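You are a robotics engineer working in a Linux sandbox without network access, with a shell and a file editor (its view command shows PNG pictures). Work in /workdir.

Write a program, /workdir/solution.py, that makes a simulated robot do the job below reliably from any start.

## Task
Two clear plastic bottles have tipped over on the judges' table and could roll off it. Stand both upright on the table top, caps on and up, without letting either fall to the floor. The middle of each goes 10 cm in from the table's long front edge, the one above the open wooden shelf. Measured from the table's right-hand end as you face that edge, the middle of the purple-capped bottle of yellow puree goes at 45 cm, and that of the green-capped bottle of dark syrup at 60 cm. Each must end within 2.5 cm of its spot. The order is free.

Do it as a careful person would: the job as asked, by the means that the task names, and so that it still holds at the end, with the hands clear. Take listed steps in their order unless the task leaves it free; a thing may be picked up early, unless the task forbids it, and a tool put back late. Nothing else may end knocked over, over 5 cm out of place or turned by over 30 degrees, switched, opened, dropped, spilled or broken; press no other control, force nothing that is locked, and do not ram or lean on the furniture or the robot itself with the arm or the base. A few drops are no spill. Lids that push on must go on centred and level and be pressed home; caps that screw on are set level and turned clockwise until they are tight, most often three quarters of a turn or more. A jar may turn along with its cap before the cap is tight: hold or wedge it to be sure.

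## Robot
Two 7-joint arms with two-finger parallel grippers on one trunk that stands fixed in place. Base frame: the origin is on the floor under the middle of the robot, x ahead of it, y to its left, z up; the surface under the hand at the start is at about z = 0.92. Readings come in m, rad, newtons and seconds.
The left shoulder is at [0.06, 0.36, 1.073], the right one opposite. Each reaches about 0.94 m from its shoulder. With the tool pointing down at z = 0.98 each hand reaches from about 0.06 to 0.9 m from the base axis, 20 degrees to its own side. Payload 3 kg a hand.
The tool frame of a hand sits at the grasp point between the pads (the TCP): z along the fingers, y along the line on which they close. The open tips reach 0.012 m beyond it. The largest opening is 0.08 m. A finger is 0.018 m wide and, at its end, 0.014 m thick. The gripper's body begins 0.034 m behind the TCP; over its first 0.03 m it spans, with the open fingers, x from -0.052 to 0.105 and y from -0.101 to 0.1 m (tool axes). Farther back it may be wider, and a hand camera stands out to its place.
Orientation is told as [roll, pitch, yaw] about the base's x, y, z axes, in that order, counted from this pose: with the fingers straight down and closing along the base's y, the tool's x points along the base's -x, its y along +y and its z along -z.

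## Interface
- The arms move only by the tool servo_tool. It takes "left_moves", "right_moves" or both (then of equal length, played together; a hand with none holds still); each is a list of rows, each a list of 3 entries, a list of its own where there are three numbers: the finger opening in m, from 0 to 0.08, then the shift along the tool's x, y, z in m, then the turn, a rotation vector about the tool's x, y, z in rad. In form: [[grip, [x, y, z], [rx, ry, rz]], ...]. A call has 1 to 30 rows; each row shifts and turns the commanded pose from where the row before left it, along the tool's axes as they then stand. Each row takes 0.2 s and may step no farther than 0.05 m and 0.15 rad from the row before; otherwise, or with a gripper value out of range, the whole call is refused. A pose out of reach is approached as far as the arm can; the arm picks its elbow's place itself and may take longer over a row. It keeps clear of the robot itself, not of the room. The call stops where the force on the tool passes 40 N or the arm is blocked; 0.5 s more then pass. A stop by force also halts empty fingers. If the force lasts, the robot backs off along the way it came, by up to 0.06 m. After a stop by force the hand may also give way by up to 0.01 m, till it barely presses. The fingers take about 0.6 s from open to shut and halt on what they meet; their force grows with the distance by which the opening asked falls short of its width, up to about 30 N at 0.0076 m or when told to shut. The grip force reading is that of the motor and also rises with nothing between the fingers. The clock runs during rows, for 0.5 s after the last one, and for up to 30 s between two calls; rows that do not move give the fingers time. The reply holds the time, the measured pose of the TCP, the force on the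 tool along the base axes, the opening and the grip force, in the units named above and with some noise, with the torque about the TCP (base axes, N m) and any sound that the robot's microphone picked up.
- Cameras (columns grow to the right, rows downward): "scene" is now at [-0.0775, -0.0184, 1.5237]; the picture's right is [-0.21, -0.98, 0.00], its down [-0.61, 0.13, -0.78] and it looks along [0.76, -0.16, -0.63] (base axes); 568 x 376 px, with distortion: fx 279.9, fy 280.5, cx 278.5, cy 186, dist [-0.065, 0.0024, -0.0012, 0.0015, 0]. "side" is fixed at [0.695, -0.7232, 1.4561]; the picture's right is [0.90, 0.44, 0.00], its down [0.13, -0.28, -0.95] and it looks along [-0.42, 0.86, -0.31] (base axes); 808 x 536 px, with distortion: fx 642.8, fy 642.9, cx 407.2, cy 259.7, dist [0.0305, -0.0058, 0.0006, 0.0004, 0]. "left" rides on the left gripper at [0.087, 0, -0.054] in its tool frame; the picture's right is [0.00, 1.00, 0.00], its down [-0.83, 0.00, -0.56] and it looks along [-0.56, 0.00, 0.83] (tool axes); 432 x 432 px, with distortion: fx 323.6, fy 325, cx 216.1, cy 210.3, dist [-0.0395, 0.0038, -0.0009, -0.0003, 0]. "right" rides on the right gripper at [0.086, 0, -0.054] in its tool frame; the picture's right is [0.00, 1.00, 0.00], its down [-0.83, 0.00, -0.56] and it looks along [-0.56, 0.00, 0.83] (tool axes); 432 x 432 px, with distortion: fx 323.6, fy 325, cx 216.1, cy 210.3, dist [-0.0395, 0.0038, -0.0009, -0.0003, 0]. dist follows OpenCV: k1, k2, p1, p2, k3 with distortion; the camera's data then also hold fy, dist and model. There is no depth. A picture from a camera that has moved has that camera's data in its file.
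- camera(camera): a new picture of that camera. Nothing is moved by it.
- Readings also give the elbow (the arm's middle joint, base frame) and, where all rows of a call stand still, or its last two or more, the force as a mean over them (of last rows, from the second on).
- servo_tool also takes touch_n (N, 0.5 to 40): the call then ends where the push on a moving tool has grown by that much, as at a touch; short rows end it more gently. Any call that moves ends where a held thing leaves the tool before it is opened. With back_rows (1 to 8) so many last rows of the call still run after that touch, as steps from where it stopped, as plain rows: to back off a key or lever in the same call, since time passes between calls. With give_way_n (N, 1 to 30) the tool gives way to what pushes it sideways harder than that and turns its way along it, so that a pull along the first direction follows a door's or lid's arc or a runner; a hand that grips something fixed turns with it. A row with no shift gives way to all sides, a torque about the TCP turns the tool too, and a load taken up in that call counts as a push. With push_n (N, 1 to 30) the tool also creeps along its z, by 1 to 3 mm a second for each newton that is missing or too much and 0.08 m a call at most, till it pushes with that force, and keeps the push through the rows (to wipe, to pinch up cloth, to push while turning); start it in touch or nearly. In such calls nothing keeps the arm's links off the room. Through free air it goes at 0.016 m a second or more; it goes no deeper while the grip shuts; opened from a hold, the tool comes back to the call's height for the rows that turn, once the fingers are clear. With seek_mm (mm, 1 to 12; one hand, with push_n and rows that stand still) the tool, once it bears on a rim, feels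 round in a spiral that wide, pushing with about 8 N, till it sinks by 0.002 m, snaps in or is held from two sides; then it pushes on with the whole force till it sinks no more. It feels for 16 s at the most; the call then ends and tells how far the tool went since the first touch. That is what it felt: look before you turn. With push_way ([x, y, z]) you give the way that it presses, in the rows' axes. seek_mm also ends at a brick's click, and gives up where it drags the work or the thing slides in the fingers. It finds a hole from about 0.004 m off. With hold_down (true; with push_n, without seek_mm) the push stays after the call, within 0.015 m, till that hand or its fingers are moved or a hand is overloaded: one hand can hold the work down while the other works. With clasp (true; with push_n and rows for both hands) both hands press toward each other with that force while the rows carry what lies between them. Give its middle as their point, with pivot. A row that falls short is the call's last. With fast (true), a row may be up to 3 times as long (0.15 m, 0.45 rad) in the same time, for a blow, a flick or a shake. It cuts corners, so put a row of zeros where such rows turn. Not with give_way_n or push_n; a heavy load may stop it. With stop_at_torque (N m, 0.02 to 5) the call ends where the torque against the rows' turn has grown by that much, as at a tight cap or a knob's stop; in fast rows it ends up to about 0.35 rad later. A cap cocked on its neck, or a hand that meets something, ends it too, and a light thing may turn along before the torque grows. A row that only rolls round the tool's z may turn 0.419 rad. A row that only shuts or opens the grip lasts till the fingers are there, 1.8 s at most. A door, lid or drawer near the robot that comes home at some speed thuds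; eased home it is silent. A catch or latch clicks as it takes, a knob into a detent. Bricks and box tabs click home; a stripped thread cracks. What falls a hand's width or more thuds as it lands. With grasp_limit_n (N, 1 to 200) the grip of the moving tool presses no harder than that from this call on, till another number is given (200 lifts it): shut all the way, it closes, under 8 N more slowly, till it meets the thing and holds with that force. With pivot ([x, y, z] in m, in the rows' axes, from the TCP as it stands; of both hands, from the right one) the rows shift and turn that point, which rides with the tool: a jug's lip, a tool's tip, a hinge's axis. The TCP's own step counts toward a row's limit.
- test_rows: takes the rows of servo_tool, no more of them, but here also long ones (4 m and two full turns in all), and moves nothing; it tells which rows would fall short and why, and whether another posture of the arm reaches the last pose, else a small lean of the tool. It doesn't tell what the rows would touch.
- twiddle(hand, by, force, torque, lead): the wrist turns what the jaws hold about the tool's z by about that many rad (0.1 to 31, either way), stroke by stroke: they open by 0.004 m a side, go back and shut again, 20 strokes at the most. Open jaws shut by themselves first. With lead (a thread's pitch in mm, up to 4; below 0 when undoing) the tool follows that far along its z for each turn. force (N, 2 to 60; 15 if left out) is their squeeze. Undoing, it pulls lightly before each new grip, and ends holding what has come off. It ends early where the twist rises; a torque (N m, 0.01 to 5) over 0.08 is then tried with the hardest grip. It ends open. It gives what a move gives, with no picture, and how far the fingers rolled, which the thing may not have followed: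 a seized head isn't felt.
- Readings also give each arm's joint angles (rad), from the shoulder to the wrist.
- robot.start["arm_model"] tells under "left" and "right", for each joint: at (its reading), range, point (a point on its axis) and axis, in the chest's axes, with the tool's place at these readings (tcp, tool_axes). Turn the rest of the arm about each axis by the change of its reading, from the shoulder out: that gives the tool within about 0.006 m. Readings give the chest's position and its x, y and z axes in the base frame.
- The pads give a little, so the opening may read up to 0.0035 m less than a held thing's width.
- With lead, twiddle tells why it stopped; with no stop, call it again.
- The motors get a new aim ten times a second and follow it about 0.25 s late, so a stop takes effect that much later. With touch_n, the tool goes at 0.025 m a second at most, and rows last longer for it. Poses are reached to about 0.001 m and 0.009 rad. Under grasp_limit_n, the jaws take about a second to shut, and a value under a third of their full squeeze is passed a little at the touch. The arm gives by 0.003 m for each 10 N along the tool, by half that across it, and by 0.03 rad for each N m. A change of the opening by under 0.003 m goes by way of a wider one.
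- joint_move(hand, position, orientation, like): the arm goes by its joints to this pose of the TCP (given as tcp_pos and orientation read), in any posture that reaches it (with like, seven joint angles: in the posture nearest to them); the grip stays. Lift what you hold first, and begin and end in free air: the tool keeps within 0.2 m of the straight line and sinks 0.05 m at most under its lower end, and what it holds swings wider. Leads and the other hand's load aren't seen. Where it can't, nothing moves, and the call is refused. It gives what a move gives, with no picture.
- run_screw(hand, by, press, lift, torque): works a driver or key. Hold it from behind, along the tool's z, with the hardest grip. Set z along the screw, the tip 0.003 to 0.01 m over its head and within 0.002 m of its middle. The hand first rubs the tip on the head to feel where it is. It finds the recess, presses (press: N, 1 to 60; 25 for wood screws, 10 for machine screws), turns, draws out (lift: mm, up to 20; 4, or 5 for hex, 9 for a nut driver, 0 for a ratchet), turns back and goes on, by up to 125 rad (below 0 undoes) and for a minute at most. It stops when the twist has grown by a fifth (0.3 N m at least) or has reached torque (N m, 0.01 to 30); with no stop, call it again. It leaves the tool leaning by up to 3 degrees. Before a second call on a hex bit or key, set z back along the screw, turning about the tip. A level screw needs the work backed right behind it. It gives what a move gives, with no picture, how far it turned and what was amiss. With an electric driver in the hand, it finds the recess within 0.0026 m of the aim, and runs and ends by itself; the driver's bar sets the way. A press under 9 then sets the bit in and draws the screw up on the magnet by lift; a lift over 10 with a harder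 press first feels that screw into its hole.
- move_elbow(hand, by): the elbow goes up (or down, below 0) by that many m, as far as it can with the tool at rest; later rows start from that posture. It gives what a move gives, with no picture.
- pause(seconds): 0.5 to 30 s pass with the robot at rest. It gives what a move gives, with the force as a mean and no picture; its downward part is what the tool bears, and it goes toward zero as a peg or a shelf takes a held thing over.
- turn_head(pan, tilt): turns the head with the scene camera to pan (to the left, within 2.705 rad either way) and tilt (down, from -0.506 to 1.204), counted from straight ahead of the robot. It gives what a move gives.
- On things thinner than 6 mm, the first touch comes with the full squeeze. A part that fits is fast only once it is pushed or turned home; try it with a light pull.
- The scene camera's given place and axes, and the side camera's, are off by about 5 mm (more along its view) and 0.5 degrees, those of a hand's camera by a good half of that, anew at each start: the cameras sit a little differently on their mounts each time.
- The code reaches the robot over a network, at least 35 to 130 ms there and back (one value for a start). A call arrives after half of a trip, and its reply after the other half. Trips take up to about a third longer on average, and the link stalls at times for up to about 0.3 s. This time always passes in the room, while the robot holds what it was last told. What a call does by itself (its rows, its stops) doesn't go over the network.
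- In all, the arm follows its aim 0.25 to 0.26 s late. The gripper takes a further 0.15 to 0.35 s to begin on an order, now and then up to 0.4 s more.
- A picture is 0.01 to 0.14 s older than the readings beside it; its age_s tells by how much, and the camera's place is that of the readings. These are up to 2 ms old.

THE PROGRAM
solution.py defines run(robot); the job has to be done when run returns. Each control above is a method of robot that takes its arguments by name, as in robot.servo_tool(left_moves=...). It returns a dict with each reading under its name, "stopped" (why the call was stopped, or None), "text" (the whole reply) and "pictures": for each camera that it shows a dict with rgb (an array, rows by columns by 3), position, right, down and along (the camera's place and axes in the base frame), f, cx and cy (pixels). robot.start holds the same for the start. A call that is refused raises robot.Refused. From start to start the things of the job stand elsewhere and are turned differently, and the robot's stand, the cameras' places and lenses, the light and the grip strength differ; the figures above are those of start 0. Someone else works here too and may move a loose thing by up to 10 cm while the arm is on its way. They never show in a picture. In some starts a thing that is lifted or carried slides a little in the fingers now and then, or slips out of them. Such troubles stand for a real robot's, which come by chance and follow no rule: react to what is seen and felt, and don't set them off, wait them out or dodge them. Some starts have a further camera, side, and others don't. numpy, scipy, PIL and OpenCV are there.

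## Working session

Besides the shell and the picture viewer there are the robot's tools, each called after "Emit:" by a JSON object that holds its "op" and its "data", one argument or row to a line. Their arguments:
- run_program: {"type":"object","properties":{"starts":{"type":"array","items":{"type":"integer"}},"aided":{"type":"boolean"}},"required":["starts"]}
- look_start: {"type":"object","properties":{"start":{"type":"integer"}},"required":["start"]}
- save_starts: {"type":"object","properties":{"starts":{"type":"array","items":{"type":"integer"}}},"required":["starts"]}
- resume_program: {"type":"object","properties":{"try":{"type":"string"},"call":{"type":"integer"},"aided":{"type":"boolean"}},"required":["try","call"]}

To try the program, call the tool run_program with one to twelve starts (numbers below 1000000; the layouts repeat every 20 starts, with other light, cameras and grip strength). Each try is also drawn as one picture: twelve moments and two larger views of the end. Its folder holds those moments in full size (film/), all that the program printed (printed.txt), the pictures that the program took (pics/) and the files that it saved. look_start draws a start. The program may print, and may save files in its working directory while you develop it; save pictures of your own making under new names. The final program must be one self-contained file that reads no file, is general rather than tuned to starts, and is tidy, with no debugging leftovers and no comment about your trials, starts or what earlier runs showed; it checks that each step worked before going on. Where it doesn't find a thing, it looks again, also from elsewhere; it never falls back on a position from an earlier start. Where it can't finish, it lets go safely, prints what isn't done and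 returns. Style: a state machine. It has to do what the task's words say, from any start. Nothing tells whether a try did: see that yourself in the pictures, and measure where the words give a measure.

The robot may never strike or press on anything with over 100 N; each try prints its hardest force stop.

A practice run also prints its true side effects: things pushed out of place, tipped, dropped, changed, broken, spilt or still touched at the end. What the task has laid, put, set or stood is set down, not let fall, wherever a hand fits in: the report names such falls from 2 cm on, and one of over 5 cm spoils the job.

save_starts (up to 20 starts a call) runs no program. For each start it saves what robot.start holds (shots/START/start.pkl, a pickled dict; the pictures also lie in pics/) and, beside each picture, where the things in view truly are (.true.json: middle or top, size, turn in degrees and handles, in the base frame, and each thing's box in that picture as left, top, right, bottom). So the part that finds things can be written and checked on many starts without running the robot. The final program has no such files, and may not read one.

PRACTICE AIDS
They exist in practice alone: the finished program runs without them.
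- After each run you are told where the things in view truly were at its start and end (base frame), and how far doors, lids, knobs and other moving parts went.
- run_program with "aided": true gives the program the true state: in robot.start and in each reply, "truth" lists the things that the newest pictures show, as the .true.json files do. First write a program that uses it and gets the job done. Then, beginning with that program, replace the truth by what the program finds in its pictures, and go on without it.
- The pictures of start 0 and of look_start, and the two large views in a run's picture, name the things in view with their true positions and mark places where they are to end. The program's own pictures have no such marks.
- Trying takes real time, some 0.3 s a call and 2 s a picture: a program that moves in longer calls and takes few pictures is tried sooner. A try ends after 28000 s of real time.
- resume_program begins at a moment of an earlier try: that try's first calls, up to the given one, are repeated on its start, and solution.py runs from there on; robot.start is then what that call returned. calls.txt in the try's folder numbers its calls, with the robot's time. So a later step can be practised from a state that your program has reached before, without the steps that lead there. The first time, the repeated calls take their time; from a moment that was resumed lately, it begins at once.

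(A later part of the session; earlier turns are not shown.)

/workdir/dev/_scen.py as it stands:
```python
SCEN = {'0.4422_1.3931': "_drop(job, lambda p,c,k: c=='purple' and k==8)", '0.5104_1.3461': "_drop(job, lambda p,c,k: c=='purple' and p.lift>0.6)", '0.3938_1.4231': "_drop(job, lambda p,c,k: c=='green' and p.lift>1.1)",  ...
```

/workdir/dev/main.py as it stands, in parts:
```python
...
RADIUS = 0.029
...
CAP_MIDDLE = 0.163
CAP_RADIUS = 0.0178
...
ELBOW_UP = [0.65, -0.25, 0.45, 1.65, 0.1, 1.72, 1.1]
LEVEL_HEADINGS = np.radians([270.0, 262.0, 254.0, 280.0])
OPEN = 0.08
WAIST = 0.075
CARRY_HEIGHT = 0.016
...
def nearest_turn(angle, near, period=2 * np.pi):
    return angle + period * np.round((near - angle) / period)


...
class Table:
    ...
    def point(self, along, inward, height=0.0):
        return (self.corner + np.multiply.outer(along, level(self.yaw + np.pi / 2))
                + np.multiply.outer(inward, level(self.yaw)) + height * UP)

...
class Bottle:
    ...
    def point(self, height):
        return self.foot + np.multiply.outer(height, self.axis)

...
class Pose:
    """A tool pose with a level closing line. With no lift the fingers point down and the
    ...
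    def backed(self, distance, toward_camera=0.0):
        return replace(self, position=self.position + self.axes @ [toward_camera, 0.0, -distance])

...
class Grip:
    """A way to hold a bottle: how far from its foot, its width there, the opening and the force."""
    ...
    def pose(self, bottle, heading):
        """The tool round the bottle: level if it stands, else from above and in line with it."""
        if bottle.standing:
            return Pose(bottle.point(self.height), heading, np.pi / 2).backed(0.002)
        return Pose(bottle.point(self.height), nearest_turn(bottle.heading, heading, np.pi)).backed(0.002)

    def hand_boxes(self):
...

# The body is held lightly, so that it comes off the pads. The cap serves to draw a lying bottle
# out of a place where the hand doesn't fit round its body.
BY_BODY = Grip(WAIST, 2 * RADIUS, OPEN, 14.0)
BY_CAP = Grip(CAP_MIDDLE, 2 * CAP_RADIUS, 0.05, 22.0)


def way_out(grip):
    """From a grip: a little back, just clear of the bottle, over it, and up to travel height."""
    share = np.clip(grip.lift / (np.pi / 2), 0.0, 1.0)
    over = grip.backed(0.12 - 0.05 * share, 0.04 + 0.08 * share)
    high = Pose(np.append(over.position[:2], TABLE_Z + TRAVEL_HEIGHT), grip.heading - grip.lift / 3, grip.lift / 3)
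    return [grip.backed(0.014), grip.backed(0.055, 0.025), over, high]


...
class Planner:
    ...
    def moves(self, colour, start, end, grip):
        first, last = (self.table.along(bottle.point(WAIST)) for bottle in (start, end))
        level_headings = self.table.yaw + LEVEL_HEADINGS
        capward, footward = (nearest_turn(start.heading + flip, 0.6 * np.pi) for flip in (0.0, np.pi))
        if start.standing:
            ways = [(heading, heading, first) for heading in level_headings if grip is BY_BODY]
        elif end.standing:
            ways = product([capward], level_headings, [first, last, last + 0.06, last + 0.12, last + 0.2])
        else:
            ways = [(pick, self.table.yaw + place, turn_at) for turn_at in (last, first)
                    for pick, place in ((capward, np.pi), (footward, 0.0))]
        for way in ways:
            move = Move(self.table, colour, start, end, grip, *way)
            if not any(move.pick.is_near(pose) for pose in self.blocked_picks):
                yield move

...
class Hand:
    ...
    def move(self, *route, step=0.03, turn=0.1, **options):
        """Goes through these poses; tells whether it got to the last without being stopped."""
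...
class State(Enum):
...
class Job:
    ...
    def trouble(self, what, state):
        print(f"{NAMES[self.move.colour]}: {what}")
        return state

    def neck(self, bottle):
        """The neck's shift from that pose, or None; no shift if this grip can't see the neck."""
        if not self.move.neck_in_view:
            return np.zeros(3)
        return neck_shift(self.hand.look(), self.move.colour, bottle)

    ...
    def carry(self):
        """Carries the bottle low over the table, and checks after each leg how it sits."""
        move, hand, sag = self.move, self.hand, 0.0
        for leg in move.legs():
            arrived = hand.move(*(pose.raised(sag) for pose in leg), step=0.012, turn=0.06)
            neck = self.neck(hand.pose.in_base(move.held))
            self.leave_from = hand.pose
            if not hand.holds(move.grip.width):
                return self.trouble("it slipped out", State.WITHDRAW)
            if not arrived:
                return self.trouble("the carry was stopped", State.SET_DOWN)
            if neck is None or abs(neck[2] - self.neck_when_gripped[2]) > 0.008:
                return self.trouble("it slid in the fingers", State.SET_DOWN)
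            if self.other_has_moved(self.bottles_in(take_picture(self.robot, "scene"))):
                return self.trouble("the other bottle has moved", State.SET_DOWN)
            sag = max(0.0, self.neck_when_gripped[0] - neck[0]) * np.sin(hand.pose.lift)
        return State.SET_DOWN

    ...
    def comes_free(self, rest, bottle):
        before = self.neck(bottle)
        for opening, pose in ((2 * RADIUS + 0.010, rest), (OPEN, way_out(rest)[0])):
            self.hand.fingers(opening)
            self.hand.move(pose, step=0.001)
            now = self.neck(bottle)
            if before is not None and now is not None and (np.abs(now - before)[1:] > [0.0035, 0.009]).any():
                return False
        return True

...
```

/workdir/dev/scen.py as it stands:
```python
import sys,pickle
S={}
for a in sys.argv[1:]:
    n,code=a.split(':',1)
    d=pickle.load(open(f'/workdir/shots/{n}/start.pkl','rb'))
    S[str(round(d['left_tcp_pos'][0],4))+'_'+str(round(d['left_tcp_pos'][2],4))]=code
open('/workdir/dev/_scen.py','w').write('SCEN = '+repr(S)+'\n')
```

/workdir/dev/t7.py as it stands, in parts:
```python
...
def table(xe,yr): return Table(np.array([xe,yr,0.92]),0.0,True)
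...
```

Emit:
{"op": "run_program", "data": {
  "starts": [0,1,2,3,4,5],
  "aided": true
}}

```text
start 0: the program ran to its end; ended at 205 s after 139 calls; force stops 0; side effects: none; picture: runs/013_start0/film.png
truly, at the start (base frame, m): puree bottle middle [0.467, 0.004, 0.949], turned -90.0 degrees; table front edge top [0.435, 0.33, 0.92], turned -90.0 degrees; syrup bottle middle [0.491, 0.146, 0.949], turned -85.0 degrees; wide-knob glass cloche middle [0.691, 0.284, 1.126], turned -90.0 degrees; diffuser cover middle [0.667, 0.259, 1.055], turned -90.0 degrees; diffuser cover middle [0.665, 0.089, 1.055], turned -90.0 degrees; aroma glass middle [0.664, 0.341, 1.044], turned -90.0 degrees; mist diffuser middle [0.667, 0.259, 1.034], turned -90.0 degrees; lid middle [0.412, 0.139, 0.949], turned -85.0 degrees
truly, at the end (base frame, m): puree bottle middle [0.406, -0.197, 1.004], turned -121.0 degrees; table front edge top [0.435, 0.33, 0.92], turned -90.0 degrees; syrup bottle middle [0.404, -0.049, 1.004], turned -31.0 degrees; lid middle [0.404, -0.049, 1.083], turned -31.0 degrees; lid middle [0.406, -0.197, 1.083], turned -121.0 degrees
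truly, parts that move: second mist switch turns from 0 (shut) to 50 (open) degrees: 50 at the start, 50 to 50 on the way, 50 at the end; first mist switch turns from 0 (shut) to 50 (open) degrees: 50 at the start, 50 to 50 on the way, 50 at the end
scenario 0.4422_1.3931 _drop(job, lambda p,c,k: c=='purple' and k==8)
puree bottle: it slipped out
Done: the puree bottle stands 7 mm from its spot.
Done: the syrup bottle stands 8 mm from its spot.

start 1: the program ran to its end; ended at 263 s after 167 calls; force stops 0; side effects: none; picture: runs/013_start1/film.png
truly, at the start (base frame, m): puree bottle middle [0.367, -0.046, 0.949], turned -90.0 degrees; table front edge top [0.335, 0.28, 0.92], turned -90.0 degrees; syrup bottle middle [0.391, 0.096, 0.949], turned -85.0 degrees; wide-knob glass cloche middle [0.591, 0.234, 1.126], turned -90.0 degrees; diffuser cover middle [0.567, 0.209, 1.055], turned -90.0 degrees; diffuser cover middle [0.565, 0.039, 1.055], turned -90.0 degrees; mist diffuser middle [0.567, 0.209, 1.034], turned -90.0 degrees; mist diffuser middle [0.565, 0.039, 1.034], turned -90.0 degrees; aroma glass middle [0.649, 0.21, 1.044], turned -90.0 degrees; aroma glass middle [0.564, 0.291, 1.044], turned -90.0 degrees; aroma glass middle [0.648, 0.259, 1.044], turned -90.0 degrees; aroma glass middle [0.613, 0.293, 1.044], turned -90.0 degrees; second mist switch middle [0.487, 0.03, 0.97], turned to 50.0 degrees (shut 0.0, open 50.0); first mist switch middle [0.487, 0.23, 0.97], turned to 50.0 degrees (shut 0.0, open 50.0); black vapour stand middle [0.596, 0.13, 0.963], turned -90.0 degrees; round-knob glass cloche middle [0.618, -0.296, 1.05], turned -90.0 degrees
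truly, at the end (base frame, m): puree bottle middle [0.301, -0.249, 1.004], turned -91.0 degrees; table front edge top [0.335, 0.28, 0.92], turned -90.0 degrees; syrup bottle middle [0.301, -0.102, 1.004], turned -31.0 degrees; lid middle [0.301, -0.102, 1.083], turned -31.0 degrees; lid middle [0.301, -0.249, 1.083], turned -91.0 degrees
truly, parts that move: second mist switch turns from 0 (shut) to 50 (open) degrees: 50 at the start, 50 to 50 on the way, 50 at the end; first mist switch turns from 0 (shut) to 50 (open) degrees: 50 at the start, 50 to 50 on the way, 50 at the end
scenario 0.5104_1.3461 _drop(job, lambda p,c,k: c=='purple' and p.lift>0.6)
puree bottle: it slipped out
Done: the puree bottle stands 7 mm from its spot.
Done: the syrup bottle stands 3 mm from its spot.

start 2: the program ran to its end; ended at 174 s after 117 calls; force stops 0; side effects: none; picture: runs/013_start2/film.png
truly, at the start (base frame, m): puree bottle middle [0.417, -0.046, 0.949], turned -90.0 degrees; table front edge top [0.385, 0.28, 0.92], turned -90.0 degrees; syrup bottle middle [0.441, 0.096, 0.949], turned -85.0 degrees; round-knob glass cloche middle [0.668, -0.296, 1.05], turned -90.0 degrees; wide-knob glass cloche middle [0.641, 0.234, 1.126], turned -90.0 degrees; diffuser cover middle [0.615, 0.039, 1.055], turned -90.0 degrees; diffuser cover middle [0.617, 0.209, 1.055], turned -90.0 degrees
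truly, at the end (base frame, m): puree bottle middle [0.354, -0.255, 1.004], turned -89.0 degrees; table front edge top [0.385, 0.28, 0.92], turned -90.0 degrees; syrup bottle middle [0.372, 0.006, 1.004], turned -30.0 degrees; lid middle [0.362, -0.028, 1.076], turned -30.0 degrees; lid middle [0.354, -0.255, 1.083], turned -89.0 degrees
truly, parts that move: second mist switch turns from 0 (shut) to 50 (open) degrees: 50 at the start, 50 to 50 on the way, 50 at the end; first mist switch turns from 0 (shut) to 50 (open) degrees: 50 at the start, 50 to 50 on the way, 50 at the end
scenario 0.3938_1.4231 _drop(job, lambda p,c,k: c=='green' and p.lift>1.1)
syrup bottle: the carry was stopped
Done: the puree bottle stands 2 mm from its spot.
Not done: the syrup bottle wasn't found.

start 3: the program ran to its end; ended at 146 s after 99 calls; force stops 0; side effects: none; picture: runs/013_start3/film.png
truly, at the start (base frame, m): puree bottle middle [0.467, 0.003, 0.949], turned -90.0 degrees; table front edge top [0.435, 0.33, 0.92], turned -90.0 degrees; syrup bottle middle [0.491, 0.147, 0.949], turned -85.0 degrees; wide-knob glass cloche middle [0.691, 0.284, 1.126], turned -90.0 degrees; diffuser cover middle [0.665, 0.089, 1.055], turned -90.0 degrees
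truly, at the end (base frame, m): puree bottle middle [0.422, -0.151, 0.948], turned -89.0 degrees; table front edge top [0.435, 0.33, 0.92], turned -90.0 degrees; syrup bottle middle [0.405, -0.05, 1.004], turned -31.0 degrees; lid middle [0.405, -0.05, 1.083], turned -31.0 degrees; lid middle [0.342, -0.15, 0.948], turned -89.0 degrees
truly, parts that move: second mist switch turns from 0 (shut) to 50 (open) degrees: 50 at the start, 50 to 50 on the way, 50 at the end; first mist switch turns from 0 (shut) to 50 (open) degrees: 50 at the start, 50 to 50 on the way, 50 at the end
scenario 0.3867_1.4131 _misplace(job,'purple',(0.50,0.16))
Not done: the puree bottle is still lying.
Done: the syrup bottle stands 7 mm from its spot.

start 4: the program ran to its end; ended at 376 s after 245 calls; force stops 0; side effects: none; picture: runs/013_start4/film.png
truly, at the start (base frame, m): puree bottle middle [0.417, 0.004, 0.949], turned -90.0 degrees; table front edge top [0.385, 0.33, 0.92], turned -90.0 degrees; syrup bottle middle [0.441, 0.146, 0.949], turned -85.0 degrees; wide-knob glass cloche middle [0.641, 0.284, 1.126], turned -90.0 degrees; diffuser cover middle [0.617, 0.259, 1.055], turned -90.0 degrees; diffuser cover middle [0.615, 0.089, 1.055], turned -90.0 degrees; round-knob glass cloche middle [0.668, -0.246, 1.05], turned -90.0 degrees; aroma glass middle [0.614, 0.341, 1.044], turned -90.0 degrees; mist diffuser middle [0.617, 0.259, 1.034], turned -90.0 degrees; mist diffuser middle [0.615, 0.089, 1.034], turned -90.0 degrees; first mist switch middle [0.537, 0.28, 0.97], turned to 50.0 degrees (shut 0.0, open 50.0); aroma glass middle [0.663, 0.343, 1.044], turned -90.0 degrees; aroma glass middle [0.699, 0.26, 1.044], turned -90.0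 degrees; second mist switch middle [0.537, 0.08, 0.97], turned to 50.0 degrees (shut 0.0, open 50.0)
truly, at the end (base frame, m): puree bottle middle [0.354, -0.202, 1.004], turned -89.0 degrees; table front edge top [0.385, 0.33, 0.92], turned -90.0 degrees; syrup bottle middle [0.355, -0.056, 1.004], turned -30.0 degrees; lid middle [0.355, -0.056, 1.083], turned -30.0 degrees; lid middle [0.354, -0.202, 1.083], turned -89.0 degrees
truly, parts that move: first mist switch turns from 0 (shut) to 50 (open) degrees: 50 at the start, 50 to 50 on the way, 50 at the end; second mist switch turns from 0 (shut) to 50 (open) degrees: 50 at the start, 50 to 50 on the way, 50 at the end
scenario 0.4402_1.3877 _late_misplace(job,'purple',(0.38,0.06))
Done: the puree bottle stands 1 mm from its spot.
Done: the syrup bottle stands 4 mm from its spot.

start 5: the program ran to its end; ended at 211 s after 148 calls; force stops 0; side effects: none; picture: runs/013_start5/film.png
truly, at the start (base frame, m): puree bottle middle [0.417, 0.054, 0.949], turned -90.0 degrees; table front edge top [0.385, 0.38, 0.92], turned -90.0 degrees; syrup bottle middle [0.441, 0.196, 0.949], turned -85.0 degrees; wide-knob glass cloche middle [0.641, 0.334, 1.126], turned -90.0 degrees; diffuser cover middle [0.615, 0.139, 1.055], turned -90.0 degrees; diffuser cover middle [0.617, 0.309, 1.055], turned -90.0 degrees; round-knob glass cloche middle [0.668, -0.196, 1.05], turned -90.0 degrees
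truly, at the end (base frame, m): puree bottle middle [0.353, -0.153, 1.004], turned -91.0 degrees; table front edge top [0.385, 0.38, 0.92], turned -90.0 degrees; syrup bottle middle [0.354, -0.001, 1.004], turned -31.0 degrees; lid middle [0.354, -0.001, 1.083], turned -31.0 degrees; lid middle [0.353, -0.153, 1.083], turned -91.0 degrees; black photo camera middle [0.517, -0.468, 0.976], turned -165.0 degrees
truly, parts that move: second mist switch turns from 0 (shut) to 50 (open) degrees: 50 at the start, 50 to 50 on the way, 50 at the end; first mist switch turns from 0 (shut) to 50 (open) degrees: 50 at the start, 50 to 50 on the way, 50 at the end
scenario 0.4325_1.4246 _lay(job,'purple',0.55,0.14,230,0.55)
Done: the puree bottle stands 1 mm from its spot.
Done: the syrup bottle stands 0 mm from its spot.
```

```bash
cd /workdir; tail -42 runs/013_start2/log.txt | cut -c1-200; echo ======; grep -v -E "fits|neck" runs/013_start3/log.txt | cut -c1-330
```

```text
78.7 withdraw -> LOOK cpu 0.0 [ 0.374 -0.184  1.2  ] [224.  30.] op 0.0803 elbow [0.163 0.274 1.371] q [0.35 0.19 0.61 1.61 0.43 1.31 1.62]
      fits purple [(0.77, 'U'), (0.52, 'L')]
      fits green [(0.8, 'L'), (0.26, 'U')]
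85.9 look -> PLAN cpu 1.4 [ 0.255 -0.084  1.33 ] [180.  -0.] op 0.0803 elbow [0.049 0.324 1.396] q [ 0.62 -0.19  0.46  1.59  0.08  1.72  1.09]
    {'purple': (array([ 0.356, -0.257,  1.004]), 'up'), 'green': (array([0.444, 0.097, 0.949]), np.float64(-173.0))}
85.9 plan -> APPROACH cpu 2.1 [ 0.255 -0.084  1.33 ] [180.  -0.] op 0.0803 elbow [0.049 0.324 1.396] q [ 0.62 -0.19  0.46  1.59  0.08  1.72  1.09]
    green end Bottle(foot=array([ 0.354, -0.104,  0.92 ]), axis=array([0., 0., 1.])) [187. 254.] 0.72 0.075 gap 0.101
      fits purple []
      fits green [(0.77, 'L')]
      neck [ 0.4 -0.1  4. ]
      neck [0.8 0.4 2.8]
102.3 approach -> GRASP cpu 1.4 [0.449 0.097 0.951] [186.   0.] op 0.0803 elbow [0.114 0.32  1.395] q [ 0.41 -0.05  0.18  2.47  0.01  0.72  0.69]
      neck [ 0.7 -0.3  2. ]
105.7 grasp -> CARRY cpu 0.3 [0.449 0.097 0.951] [186.   0.] op 0.0562 elbow [0.114 0.32  1.395] q [ 0.41 -0.05  0.18  2.47  0.01  0.72  0.69]
      neck [-3.   2.   1.5]
      fits purple [(0.61, 'U'), (0.57, 'L')]
      fits green [(0.56, 'L'), (0.46, 'U')]
=== dropped at Pose(position=array([0.374, 0.018, 1.016]), heading=np.float64(4.435357030688386), lift=np.float64(1.1519173063162575))
      neck [-15.   0. -14.]
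124.6 carry -> SET_DOWN cpu 1.6 [0.374 0.016 1.017] [254.  66.] op 0.0558 elbow [0.088 0.342 1.399] q [ 0.44 -0.15  0.07  2.59  1.46  1.11  0.78]
      stop stopped in row 2 (left hand): the force on the tool changed by as much as was asked; the commanded pose now lies on the row's line, as far along as the tool got [] [-0.1  0.2 -0.4] [0.374 0
      load 0.02
127.0 set_down -> RELEASE cpu 0.0 [0.374 0.016 1.016] [254.  66.] op 0.0557 elbow [0.088 0.339 1.399] q [ 0.44 -0.15  0.07  2.59  1.46  1.11  0.78]
      neck [-14.3  -0.7 -14.7]
      neck [-14.6  -1.  -12. ]
      neck [-15.3  -1.3 -12.7]
137.9 release -> WITHDRAW cpu 0.9 [0.379 0.029 1.022] [254.  66.] op 0.0797 elbow [0.083 0.349 1.399] q [ 0.42 -0.17  0.05  2.59  1.42  1.14  0.79]
146.3 withdraw -> LOOK cpu 0.0 [0.384 0.051 1.2  ] [232.  22.] op 0.0797 elbow [0.018 0.353 1.397] q [ 0.34 -0.37  0.22  2.14  0.46  1.42  1.38]
      fits purple [(0.77, 'U'), (0.52, 'L')]
      fits green [(0.52, 'U'), (0.48, 'L')]
      fits purple []
      fits green [(0.57, 'L'), (0.49, 'U'), (0.41, 'L')]
      fits purple [(0.77, 'U'), (0.52, 'L')]
      fits green []
      fits purple []
      fits green [(0.5, 'U'), (0.43, 'L')]
      fits purple []
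      fits green []
173.6 look -> PLAN cpu 4.3 [ 0.254 -0.084  1.33 ] [180.   0.] op 0.0797 elbow [0.05  0.323 1.4  ] q [ 0.61 -0.19  0.48  1.58  0.09  1.73  1.09]
    {'purple': (array([ 0.355, -0.256,  1.004]), 'up')}
173.6 plan -> FINISH cpu 0.0 [ 0.254 -0.084  1.33 ] [180.   0.] op 0.0797 elbow [0.05  0.323 1.4  ] q [ 0.61 -0.19  0.48  1.58  0.09  1.73  1.09]
173.6 finish -> None cpu 0.0 [ 0.254 -0.084  1.33 ] [180.   0.] op 0.0797 elbow [0.05  0.323 1.4  ] q [ 0.61 -0.19  0.48  1.58  0.09  1.73  1.09]
======
0.0 survey -> LOOK cpu 0.5 [0.387 0.138 1.413] [180.   0.] op 0.08 elbow [0.033 0.351 1.397] q [ 0.31 -0.32  0.2   1.49  0.07  1.96  0.53]
    Table(corner=array([ 0.306, -0.65 ,  0.92 ]), yaw=np.float64(0.001843243122021237), end_seen=True)
14.9 look -> PLAN cpu 0.7 [ 0.305 -0.03   1.33 ] [180.   0.] op 0.08 elbow [0.043 0.341 1.401] q [ 0.62 -0.26  0.32  1.66  0.08  1.72  0.94]
    {'purple': (array([0.462, 0.003, 0.949]), np.float64(-179.6)), 'green': (array([0.487, 0.144, 0.949]), np.float64(-176.0))}
14.9 plan -> APPROACH cpu 3.4 [ 0.305 -0.03   1.33 ] [180.   0.] op 0.08 elbow [0.043 0.341 1.401] q [ 0.62 -0.26  0.32  1.66  0.08  1.72  0.94]
    purple end Bottle(foot=array([ 0.501, -0.15 ,  0.949]), axis=array([-1.   , -0.002,  0.   ])) [180. 180.] 0.5 0.075 gap 0.024
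31.9 approach -> GRASP cpu 1.3 [0.471 0.002 0.951] [180.  -0.] op 0.08 elbow [0.163 0.282 1.371] q [ 0.5   0.15  0.22  2.22 -0.05  0.77  0.76]
35.4 grasp -> CARRY cpu 0.3 [0.471 0.002 0.951] [180.  -0.] op 0.0558 elbow [0.163 0.282 1.371] q [ 0.5   0.15  0.22  2.22 -0.05  0.77  0.76]
48.6 carry -> SET_DOWN cpu 4.8 [ 0.425 -0.149  0.967] [180.   0.] op 0.0558 elbow [0.19  0.224 1.341] q [ 0.68  0.36  0.29  1.88 -0.12  0.92  1.03]
      stop stopped in row 8 (left hand): the force on the tool changed by as much as was asked; the commanded pose now lies on the row's line, as far along as the tool got [] [ 0.4  0.3 -2.5] [ 0.425 -0.15   0.951]
      load 2.51
      stop stopped in row 2 (left hand): the force on the tool changed by as much as was asked; the commanded pose now lies on the row's line, as far along as the tool got [] [-0.1 -1.4 -2.2] [ 0.426 -0.15   0.951]
      load 2.39
55.5 set_down -> RELEASE cpu 0.0 [ 0.426 -0.15   0.951] [180.   0.] op 0.0558 elbow [0.195 0.219 1.339] q [ 0.68  0.38  0.29  1.88 -0.13  0.89  1.03]
55.5 release -> WITHDRAW cpu 0.0 [ 0.426 -0.15   0.951] [180.   0.] op 0.0558 elbow [0.195 0.219 1.339] q [ 0.68  0.38  0.29  1.88 -0.13  0.89  1.03]
65.5 withdraw -> LOOK cpu 0.0 [ 0.386 -0.15   1.2  ] [180.   0.] op 0.0798 elbow [0.138 0.26  1.373] q [ 0.7   0.15  0.34  1.55 -0.06  1.45  1.04]
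71.1 look -> PLAN cpu 1.1 [ 0.306 -0.031  1.33 ] [180.  -0.] op 0.0798 elbow [0.043 0.34  1.4  ] q [ 0.65 -0.25  0.3   1.66  0.07  1.72  0.94]
    {'purple': (array([ 0.416, -0.149,  0.949]), np.float64(179.9)), 'green': (array([0.487, 0.148, 0.949]), np.float64(-172.8))}
71.1 plan -> APPROACH cpu 6.1 [ 0.306 -0.031  1.33 ] [180.  -0.] op 0.0798 elbow [0.043 0.34  1.4  ] q [ 0.65 -0.25  0.3   1.66  0.07  1.72  0.94]
    green end Bottle(foot=array([ 0.405, -0.05 ,  0.92 ]), axis=array([0., 0., 1.])) [187. 254.] 0.72 0.075 gap 0.047
91.2 approach -> GRASP cpu 1.3 [0.498 0.149 0.951] [186.  -0.] op 0.0798 elbow [0.134 0.325 1.389] q [ 0.43 -0.    0.02  2.42 -0.01  0.73  0.56]
94.7 grasp -> CARRY cpu 0.2 [0.498 0.149 0.951] [186.  -0.] op 0.0561 elbow [0.134 0.325 1.389] q [ 0.43 -0.    0.02  2.42 -0.01  0.73  0.56]
116.0 carry -> SET_DOWN cpu 4.3 [ 0.405 -0.048  1.011] [254.  90.] op 0.0561 elbow [0.18  0.294 1.371] q [0.48 0.18 0.03 2.41 1.76 1.45 0.54]
      stop stopped in row 7 (left hand): the force on the tool changed by as much as was asked; the commanded pose now lies on the row's line, as far along as the tool got [] [ 0.  -0.9 -1.3] [ 0.405 -0.048  0.997]
      load 0.98
120.5 set_down -> RELEASE cpu 0.0 [ 0.405 -0.048  0.997] [254.  90.] op 0.0558 elbow [0.19  0.288 1.362] q [ 0.54  0.22 -0.04  2.4   1.77  1.47  0.51]
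130.7 release -> WITHDRAW cpu 0.8 [ 0.408 -0.035  0.997] [254.  90.] op 0.0799 elbow [0.186 0.293 1.366] q [ 0.52  0.21 -0.05  2.42  1.74  1.49  0.51]
139.6 withdraw -> LOOK cpu 0.0 [0.425 0.02  1.2  ] [224.  30.] op 0.0799 elbow [0.088 0.338 1.397] q [ 0.48 -0.14  0.07  1.93  0.52  1.51  1.24]
145.7 look -> PLAN cpu 0.9 [ 0.305 -0.029  1.33 ] [180.  -0.] op 0.0799 elbow [0.044 0.342 1.401] q [ 0.65 -0.26  0.29  1.67  0.07  1.72  0.95]
    {'purple': (array([ 0.415, -0.149,  0.949]), np.float64(179.8)), 'green': (array([ 0.399, -0.05 ,  1.004]), 'up')}
145.7 plan -> FINISH cpu 1.2 [ 0.305 -0.029  1.33 ] [180.  -0.] op 0.0799 elbow [0.044 0.342 1.401] q [ 0.65 -0.26  0.29  1.67  0.07  1.72  0.95]
145.7 finish -> None cpu 0.0 [ 0.305 -0.029  1.33 ] [180.  -0.] op 0.0799 elbow [0.044 0.342 1.401] q [ 0.65 -0.26  0.29  1.67  0.07  1.72  0.95]
```

View /workdir/runs/013_start2/film.png

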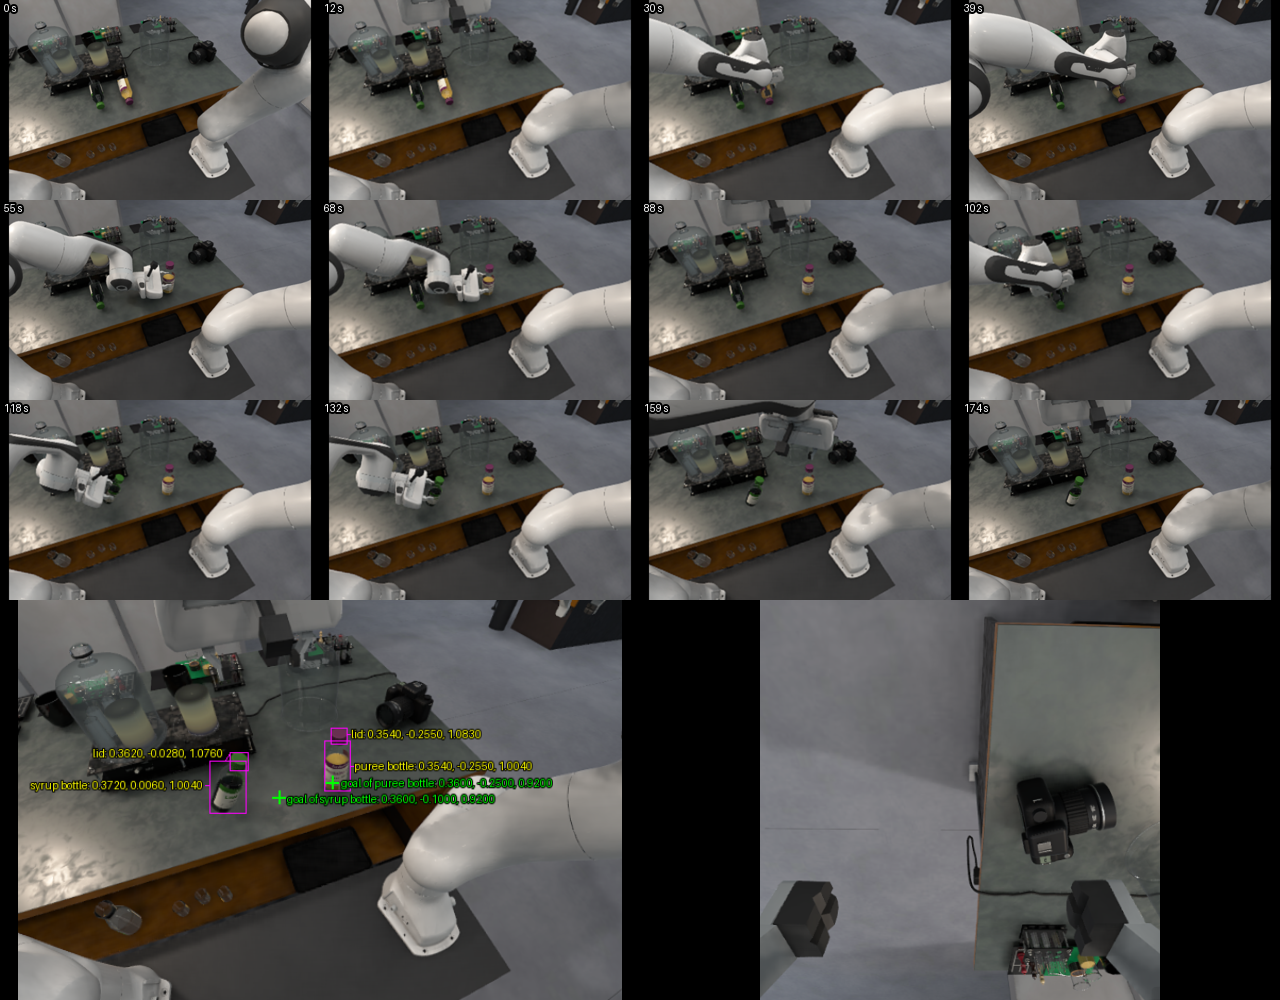

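```bash
cd /workdir/dev; python3 - <<'EOF'
s=open('main.py').read()
def rep(a,b):
    global s
    assert s.count(a)==1,(s.count(a),a)
    s=s.replace(a,b)
rep('''        """The tool round the bottle: level if it stands, else from above and in line with it."""
        if bottle.standing:
            return Pose(bottle.point(self.height), heading, np.pi / 2).backed(0.002)
        return Pose(bottle.point(self.height), nearest_turn(bottle.heading, heading, np.pi)).backed(0.002)
''','''        """The tool round the bottle: level round a standing body, else from above."""
        if not bottle.standing:
            heading = nearest_turn(bottle.heading, heading, np.pi)
        lift = np.pi / 2 if bottle.standing and self is BY_BODY else 0.0
        return Pose(bottle.point(self.height), heading, lift).backed(0.002)
''')
rep('''# The body is held lightly, so that it comes off the pads. The cap serves to draw a lying bottle
# out of a place where the hand doesn't fit round its body.
BY_BODY = Grip(WAIST, 2 * RADIUS, OPEN, 14.0)
BY_CAP = Grip(CAP_MIDDLE, 2 * CAP_RADIUS, 0.05, 22.0)
''','''# A lying bottle is taken by its body, lightly, so that it comes off the pads; where the hand
# doesn't fit round that, it is drawn out by its cap. A standing one is shifted by its top.
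BY_BODY = Grip(WAIST, 2 * RADIUS, OPEN, 14.0)
BY_CAP = Grip(CAP_MIDDLE, 2 * CAP_RADIUS, 0.05, 22.0)
BY_TOP = Grip(CAP_MIDDLE, 2 * CAP_RADIUS, 0.065, 14.0)
''')
rep('''        level_headings = self.table.yaw + LEVEL_HEADINGS
        capward, footward = (nearest_turn(start.heading + flip, 0.6 * np.pi) for flip in (0.0, np.pi))
        if start.standing:
            ways = [(heading, heading, first) for heading in level_headings if grip is BY_BODY]
        elif end.standing:
            ways = product([capward], level_headings, [first, last, last + 0.06, last + 0.12, last + 0.2])
''','''        capward, footward = (nearest_turn(start.heading + flip, 0.6 * np.pi) for flip in (0.0, np.pi))
        if start.standing:
            grip, ways = BY_TOP, [(heading, heading, first) for heading in self.table.yaw + TOP_HEADINGS]
        elif end.standing:
            turn_places = [first, last, last + 0.06, last + 0.12, last + 0.2]
            ways = product([capward], self.table.yaw + LEVEL_HEADINGS, turn_places)
''')
rep('''LEVEL_HEADINGS = np.radians([270.0, 262.0, 254.0, 280.0])
''','''LEVEL_HEADINGS = np.radians([270.0, 262.0, 254.0, 280.0])
TOP_HEADINGS = np.radians([180.0, 150.0, 210.0])
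''')
rep('''            if not arrived:
                return self.trouble("the carry was stopped", State.SET_DOWN)
''','''            if not arrived:
                untilt = [pose for pose in leg[::-1] if pose.lift < hand.pose.lift - 0.05]
                hand.move(*untilt, step=0.012, turn=0.06)
                return self.trouble("the carry was stopped", State.SET_DOWN)
''')
rep('''        before = self.neck(bottle)
        for opening, pose in ((2 * RADIUS + 0.010, rest), (OPEN, way_out(rest)[0])):
''','''        grip, before = self.move.grip, self.neck(bottle)
        for opening, pose in ((grip.width + 0.010, rest), (grip.opening, way_out(rest)[0])):
''')
open('main.py','w').write(s)
EOF
python3 scen.py "6:_drop(job, lambda p,c,k: c=='green' and p.lift>1.1)" "3:_misplace(job,'purple',(0.51,0.14))" "4:_late_misplace(job,'purple',(0.38,0.06))" "7:_late_misplace(job,'green',(0.66,0.14))" "8:_lay(job,'purple',0.725,0.17,180)" "9:_lay(job,'purple',0.50,0.23,180)"; ./mk.sh trace.py harness.py _scen.py; cat t11.py
```

```text
from t7 import *
rng=np.random.default_rng(int(sys.argv[1])); fails=0;N=int(sys.argv[2]); yaw=float(sys.argv[3]); k=0; lens=[]
def ok(tb,b,o):
    c,r=b.spheres(); co,ro=o.spheres()
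    if (np.linalg.norm(c[:,None]-co,axis=2)-r[:,None]-ro).min()<0.005: return False
    side=np.cross(b.axis,UP); pts=np.array([b.point(h)+s*w*side for h,w in ((0,.029),(.05,.029),(.108,.029),(.171,.018)) for s in(-1,0,1)])
    a,i=tb.along(pts),tb.inward(pts)
    if ((a>0.605)&(i>0.272)).any() or (np.hypot(a-0.404,i-0.413)<0.1).any() or i.min()<-0.02: return False
    return True
while k<N:
    tb=table(rng.choice([0.205,0.255,0.305]),rng.choice([-0.7,-0.65,-0.6])); B=[list(p0),list(g0)]; w=rng.integers(2)
    d=rng.uniform(0.04,0.1); t=rng.uniform(0,2*np.pi); B[w][0]+=d*np.cos(t); B[w][1]+=d*np.sin(t); B[w][2]+=rng.uniform(-yaw,yaw)
    if not ok(tb,ly(tb,*B[w]),ly(tb,*B[1-w])): continue
    k+=1; out,good=solve(tb,*B); lens.append(len(out)-1)
    if not good or len(out)>3: print(tb.corner[:2],*out,good,flush=True)
    fails+=not good
print('fails',fails,'of',N,np.bincount(lens))
```

Emit:
{"op": "run_program", "data": {
  "starts": [6,3,4,7,8,9],
  "aided": true
}}

```text
start 6: the program ran to its end; ended at 223 s after 145 calls; force stops 0; side effects: none; picture: runs/014_start6/film.png
truly, at the start (base frame, m): puree bottle middle [0.467, 0.004, 0.949], turned -90.0 degrees; table front edge top [0.435, 0.33, 0.92], turned -90.0 degrees; syrup bottle middle [0.491, 0.146, 0.949], turned -85.0 degrees; wide-knob glass cloche middle [0.691, 0.284, 1.126], turned -90.0 degrees
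truly, at the end (base frame, m): puree bottle middle [0.403, -0.197, 1.004], turned -88.0 degrees; table front edge top [0.435, 0.33, 0.92], turned -90.0 degrees; syrup bottle middle [0.403, -0.047, 1.004], turned -31.0 degrees; lid middle [0.403, -0.047, 1.083], turned -31.0 degrees; lid middle [0.403, -0.197, 1.083], turned -88.0 degrees
truly, parts that move: second mist switch turns from 0 (shut) to 50 (open) degrees: 50 at the start, 50 to 50 on the way, 50 at the end; first mist switch turns from 0 (shut) to 50 (open) degrees: 50 at the start, 50 to 50 on the way, 50 at the end
scenario 0.3848_1.4173 _drop(job, lambda p,c,k: c=='green' and p.lift>1.1)
syrup bottle: the carry was stopped
Done: the puree bottle stands 0 mm from its spot.
Done: the syrup bottle stands 1 mm from its spot.

start 3: the program ran to its end; ended at 249 s after 171 calls; force stops 0; side effects: none; picture: runs/014_start3/film.png
truly, at the start (base frame, m): puree bottle middle [0.467, 0.003, 0.949], turned -90.0 degrees; table front edge top [0.435, 0.33, 0.92], turned -90.0 degrees; syrup bottle middle [0.491, 0.147, 0.949], turned -85.0 degrees; wide-knob glass cloche middle [0.691, 0.284, 1.126], turned -90.0 degrees; diffuser cover middle [0.665, 0.089, 1.055], turned -90.0 degrees
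truly, at the end (base frame, m): puree bottle middle [0.411, -0.2, 1.004], turned -64.0 degrees; table front edge top [0.435, 0.33, 0.92], turned -90.0 degrees; syrup bottle middle [0.405, -0.05, 1.004], turned -31.0 degrees; lid middle [0.405, -0.05, 1.083], turned -31.0 degrees; lid middle [0.411, -0.2, 1.083], turned -64.0 degrees
truly, parts that move: second mist switch turns from 0 (shut) to 50 (open) degrees: 50 at the start, 50 to 50 on the way, 50 at the end; first mist switch turns from 0 (shut) to 50 (open) degrees: 50 at the start, 50 to 50 on the way, 50 at the end
scenario 0.3867_1.4131 _misplace(job,'purple',(0.51,0.14))
Done: the puree bottle stands 2 mm from its spot.
Done: the syrup bottle stands 7 mm from its spot.

start 4: the program ran to its end; ended at 219 s after 144 calls; force stops 0; side effects: none; picture: runs/014_start4/film.png
truly, at the start (base frame, m): puree bottle middle [0.417, 0.004, 0.949], turned -90.0 degrees; table front edge top [0.385, 0.33, 0.92], turned -90.0 degrees; syrup bottle middle [0.441, 0.146, 0.949], turned -85.0 degrees; wide-knob glass cloche middle [0.641, 0.284, 1.126], turned -90.0 degrees; diffuser cover middle [0.617, 0.259, 1.055], turned -90.0 degrees; diffuser cover middle [0.615, 0.089, 1.055], turned -90.0 degrees; round-knob glass cloche middle [0.668, -0.246, 1.05], turned -90.0 degrees; aroma glass middle [0.614, 0.341, 1.044], turned -90.0 degrees; mist diffuser middle [0.617, 0.259, 1.034], turned -90.0 degrees; mist diffuser middle [0.615, 0.089, 1.034], turned -90.0 degrees; first mist switch middle [0.537, 0.28, 0.97], turned to 50.0 degrees (shut 0.0, open 50.0); aroma glass middle [0.663, 0.343, 1.044], turned -90.0 degrees; aroma glass middle [0.699, 0.26, 1.044], turned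 -90.0 degrees; second mist switch middle [0.537, 0.08, 0.97], turned to 50.0 degrees (shut 0.0, open 50.0)
truly, at the end (base frame, m): puree bottle middle [0.354, -0.203, 1.004], turned -91.0 degrees; table front edge top [0.385, 0.33, 0.92], turned -90.0 degrees; syrup bottle middle [0.353, -0.053, 1.004], turned -30.0 degrees; lid middle [0.353, -0.053, 1.083], turned -30.0 degrees; lid middle [0.354, -0.203, 1.083], turned -91.0 degrees
truly, parts that move: first mist switch turns from 0 (shut) to 50 (open) degrees: 50 at the start, 50 to 50 on the way, 50 at the end; second mist switch turns from 0 (shut) to 50 (open) degrees: 50 at the start, 50 to 50 on the way, 50 at the end
scenario 0.4402_1.3877 _late_misplace(job,'purple',(0.38,0.06))
Done: the puree bottle stands 1 mm from its spot.
Done: the syrup bottle stands 1 mm from its spot.

start 7: the program ran to its end; ended at 92 s after 60 calls; force stops 0; side effects: none; picture: runs/014_start7/film.png
truly, at the start (base frame, m): puree bottle middle [0.367, 0.004, 0.949], turned -90.0 degrees; table front edge top [0.335, 0.33, 0.92], turned -90.0 degrees; syrup bottle middle [0.391, 0.146, 0.949], turned -85.0 degrees; wide-knob glass cloche middle [0.591, 0.284, 1.126], turned -90.0 degrees; diffuser cover middle [0.567, 0.259, 1.055], turned -90.0 degrees; diffuser cover middle [0.565, 0.089, 1.055], turned -90.0 degrees; round-knob glass cloche middle [0.618, -0.246, 1.05], turned -90.0 degrees; mist diffuser middle [0.567, 0.259, 1.034], turned -90.0 degrees; aroma glass middle [0.564, 0.341, 1.044], turned -90.0 degrees; mist diffuser middle [0.565, 0.089, 1.034], turned -90.0 degrees; aroma glass middle [0.649, 0.26, 1.044], turned -90.0 degrees; aroma glass middle [0.613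, 0.343, 1.044], turned -90.0 degrees; aroma glass middle [0.648, 0.309, 1.044], turned -90.0 degrees; first mist switch middle [0.487, 0.28, 0.97], turned to 50.0 degrees (shut 0.0, open 50.0); second mist switch middle [0.487, 0.08, 0.97], turned to 50.0 degrees (shut 0.0, open 50.0); black vapour stand middle [0.596, 0.18, 0.963], turned -90.0 degrees
truly, at the end (base frame, m): puree bottle middle [0.305, -0.2, 1.004], turned -92.0 degrees; table front edge top [0.335, 0.33, 0.92], turned -90.0 degrees; syrup bottle middle [0.391, 0.146, 0.949], turned -85.0 degrees; lid middle [0.305, -0.2, 1.083], turned -92.0 degrees; black photo camera middle [0.386, -0.518, 0.976], turned -165.0 degrees; lid middle [0.312, 0.14, 0.949], turned -85.0 degrees
truly, parts that move: first mist switch turns from 0 (shut) to 50 (open) degrees: 50 at the start, 50 to 50 on the way, 50 at the end; second mist switch turns from 0 (shut) to 50 (open) degrees: 50 at the start, 50 to 50 on the way, 50 at the end
scenario 0.4446_1.3843 _late_misplace(job,'green',(0.66,0.14))
Done: the puree bottle stands 1 mm from its spot.
Not done: the syrup bottle is still lying.

start 8: the program ran to its end; ended at 246 s after 162 calls; force stops 0; side effects: none; picture: runs/014_start8/film.png
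truly, at the start (base frame, m): puree bottle middle [0.467, 0.004, 0.949], turned -90.0 degrees; table front edge top [0.435, 0.33, 0.92], turned -90.0 degrees; syrup bottle middle [0.491, 0.146, 0.949], turned -85.0 degrees; wide-knob glass cloche middle [0.691, 0.284, 1.126], turned -90.0 degrees; diffuser cover middle [0.667, 0.259, 1.055], turned -90.0 degrees; diffuser cover middle [0.665, 0.089, 1.055], turned -90.0 degrees; lid middle [0.412, 0.14, 0.949], turned -85.0 degrees; mist diffuser middle [0.667, 0.259, 1.034], turned -90.0 degrees; mist diffuser middle [0.665, 0.089, 1.034], turned -90.0 degrees; aroma glass middle [0.664, 0.341, 1.044], turned -90.0 degrees; first mist switch middle [0.587, 0.28, 0.97], turned to 50.0 degrees (shut 0.0, open 50.0); second mist switch middle [0.587, 0.08, 0.97], turned to 50.0 degrees (shut 0.0, open 50.0); aroma glass middle [0.713, 0.343, 1.044], turned -90.0 degrees; aroma glass middle [0.749, 0.26, 1.044], turned -90.0 degrees; lid middle [0.388, 0.003, 0.949], turned -90.0 degrees
truly, at the end (base frame, m): puree bottle middle [0.401, -0.202, 1.004], turned -91.0 degrees; table front edge top [0.435, 0.33, 0.92], turned -90.0 degrees; syrup bottle middle [0.4, -0.05, 1.004], turned -31.0 degrees; lid middle [0.4, -0.05, 1.083], turned -31.0 degrees; lid middle [0.401, -0.202, 1.083], turned -91.0 degrees
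truly, parts that move: first mist switch turns from 0 (shut) to 50 (open) degrees: 50 at the start, 50 to 50 on the way, 50 at the end; second mist switch turns from 0 (shut) to 50 (open) degrees: 50 at the start, 50 to 50 on the way, 50 at the end
scenario 0.4487_1.3518 _lay(job,'purple',0.725,0.17,180)
Done: the puree bottle stands 6 mm from its spot.
Done: the syrup bottle stands 6 mm from its spot.

start 9: the program ran to its end; ended at 246 s after 162 calls; force stops 0; side effects: none; picture: runs/014_start9/film.png
truly, at the start (base frame, m): puree bottle middle [0.417, 0.003, 0.949], turned -90.0 degrees; table front edge top [0.385, 0.33, 0.92], turned -90.0 degrees; syrup bottle middle [0.441, 0.147, 0.949], turned -85.0 degrees; wide-knob glass cloche middle [0.641, 0.284, 1.126], turned -90.0 degrees; diffuser cover middle [0.615, 0.089, 1.055], turned -90.0 degrees
truly, at the end (base frame, m): puree bottle middle [0.353, -0.203, 1.004], turned -92.0 degrees; table front edge top [0.385, 0.33, 0.92], turned -90.0 degrees; syrup bottle middle [0.352, -0.054, 1.004], turned -31.0 degrees; lid middle [0.352, -0.054, 1.083], turned -31.0 degrees; lid middle [0.353, -0.203, 1.083], turned -92.0 degrees
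truly, parts that move: second mist switch turns from 0 (shut) to 50 (open) degrees: 50 at the start, 50 to 50 on the way, 50 at the end; first mist switch turns from 0 (shut) to 50 (open) degrees: 50 at the start, 50 to 50 on the way, 50 at the end
scenario 0.3825_1.4407 _lay(job,'purple',0.50,0.23,180)
Done: the puree bottle stands 5 mm from its spot.
Done: the syrup bottle stands 4 mm from its spot.
```

```bash
cd /workdir; for s in 3 4 8 9; do echo "== $s"; grep -E "^    (purple|green) end|^    \{|===|load" runs/014_start$s/log.txt | sed -e 's/np.float64//g; s/array//g; s/Bottle//g' | cut -c1-150; done
```

```text
== 3
    {'purple': (([0.461, 0.003, 0.949]), (-179.4)), 'green': (([0.487, 0.144, 0.949]), (-175.9))}
    green end (foot=([0.5  , 0.2  , 0.949]), axis=([-1.   , -0.001,  0.   ])) [184. 180.] 0.85 0.075 gap 0.023
      load 2.81
      load 2.92
    {'purple': (([0.461, 0.003, 0.949]), (-179.4)), 'green': (([0.416, 0.197, 0.949]), (179.0))}
    purple end (foot=([ 0.446, -0.14 ,  0.92 ]), axis=([0., 0., 1.])) [181. 280.] 0.51 0.075 gap 0.024
      load 0.58
    {'purple': (([ 0.439, -0.139,  1.004]), 'up'), 'green': (([0.416, 0.197, 0.949]), (179.0))}
    purple end (foot=([ 0.406, -0.2  ,  0.92 ]), axis=([0., 0., 1.])) [180. 180.] 0.51 0.163 gap 0.260
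      load 2.82
      load 2.53
    {'purple': (([ 0.405, -0.198,  1.004]), 'up'), 'green': (([0.416, 0.197, 0.949]), (178.9))}
    green end (foot=([ 0.406, -0.05 ,  0.92 ]), axis=([0., 0., 1.])) [179. 254.] 0.85 0.075 gap 0.096
      load 0.78
    {'purple': (([ 0.405, -0.198,  1.004]), 'up'), 'green': (([ 0.399, -0.05 ,  1.004]), 'up')}
== 4
    {'purple': (([0.416, 0.004, 0.949]), (-179.2)), 'green': (([0.442, 0.149, 0.949]), (-172.9))}
    purple end (foot=([ 0.314, -0.273,  0.92 ]), axis=([0., 0., 1.])) [181. 254.] 0.5 0.075 gap 0.026
      load 0.02
    {'green': (([0.441, 0.147, 0.949]), (-174.1)), 'purple': (([ 0.313, -0.276,  1.004]), 'up')}
    green end (foot=([ 0.353, -0.053,  0.92 ]), axis=([0., 0., 1.])) [186. 254.] 0.72 0.075 gap 0.174
      load 0.39
    {'green': (([ 0.354, -0.052,  1.004]), 'up'), 'purple': (([ 0.313, -0.276,  1.004]), 'up')}
    purple end (foot=([ 0.354, -0.203,  0.92 ]), axis=([0., 0., 1.])) [180. 180.] 0.38 0.163 gap 0.047
      load 2.75
      load 2.22
    {'purple': (([ 0.354, -0.204,  1.004]), 'up'), 'green': (([ 0.353, -0.054,  1.004]), 'up')}
== 8
    {'purple': (([0.465, 0.009, 0.949]), (-178.6)), 'green': (([0.49 , 0.155, 0.949]), (-172.0))}
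      load 2.52
      load 2.32
=== laid purple 0.725 0.17 180
    {'purple': (([0.46 , 0.081, 0.949]), (-178.5)), 'green': (([0.492, 0.166, 0.949]), (-178.6))}
    purple end (foot=([ 0.496, -0.001,  0.949]), axis=([-1.,  0.,  0.])) [182. 180.] 0.65 0.163 gap 0.018
      load -0.27
    {'purple': (([ 0.412, -0.   ,  0.949]), (178.9)), 'green': (([0.492, 0.162, 0.949]), (178.2))}
    purple end (foot=([ 0.401, -0.201,  0.92 ]), axis=([0., 0., 1.])) [179. 254.] 0.45 0.075 gap 0.044
      load 0.53
    {'purple': (([ 0.401, -0.195,  1.004]), 'up'), 'green': (([0.492, 0.166, 0.949]), (-178.5))}
    green end (foot=([ 0.401, -0.051,  0.92 ]), axis=([0., 0., 1.])) [181. 254.] 0.72 0.075 gap 0.092
      load -0.13
    {'purple': (([ 0.401, -0.194,  1.004]), 'up'), 'green': (([ 0.399, -0.045,  1.004]), 'up')}
== 9
    {'purple': (([0.414, 0.003, 0.949]), (-179.1)), 'green': (([0.44 , 0.15 , 0.949]), (-172.7))}
      load 2.27
      load 2.67
=== laid purple 0.5 0.23 180
    {'purple': (([ 0.474, -0.152,  0.949]), (-179.5)), 'green': (([0.44 , 0.15 , 0.949]), (-172.5))}
    purple end (foot=([ 0.449, -0.151,  0.949]), axis=([-1.   , -0.001,  0.   ])) [181. 180.] 0.5 0.163 gap 0.173
      load -0.43
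    {'purple': (([ 0.362, -0.153,  0.949]), (-180.0)), 'green': (([0.44 , 0.147, 0.949]), (-175.6))}
    purple end (foot=([ 0.354, -0.201,  0.92 ]), axis=([0., 0., 1.])) [180. 254.] 0.5 0.075 gap 0.034
      load 0.34
    {'purple': (([ 0.352, -0.205,  1.004]), 'up'), 'green': (([0.44 , 0.15 , 0.949]), (-172.5))}
    green end (foot=([ 0.353, -0.051,  0.92 ]), axis=([0., 0., 1.])) [187. 254.] 0.72 0.075 gap 0.102
      load 0.42
    {'purple': (([ 0.352, -0.206,  1.004]), 'up'), 'green': (([ 0.351, -0.055,  1.004]), 'up')}
```

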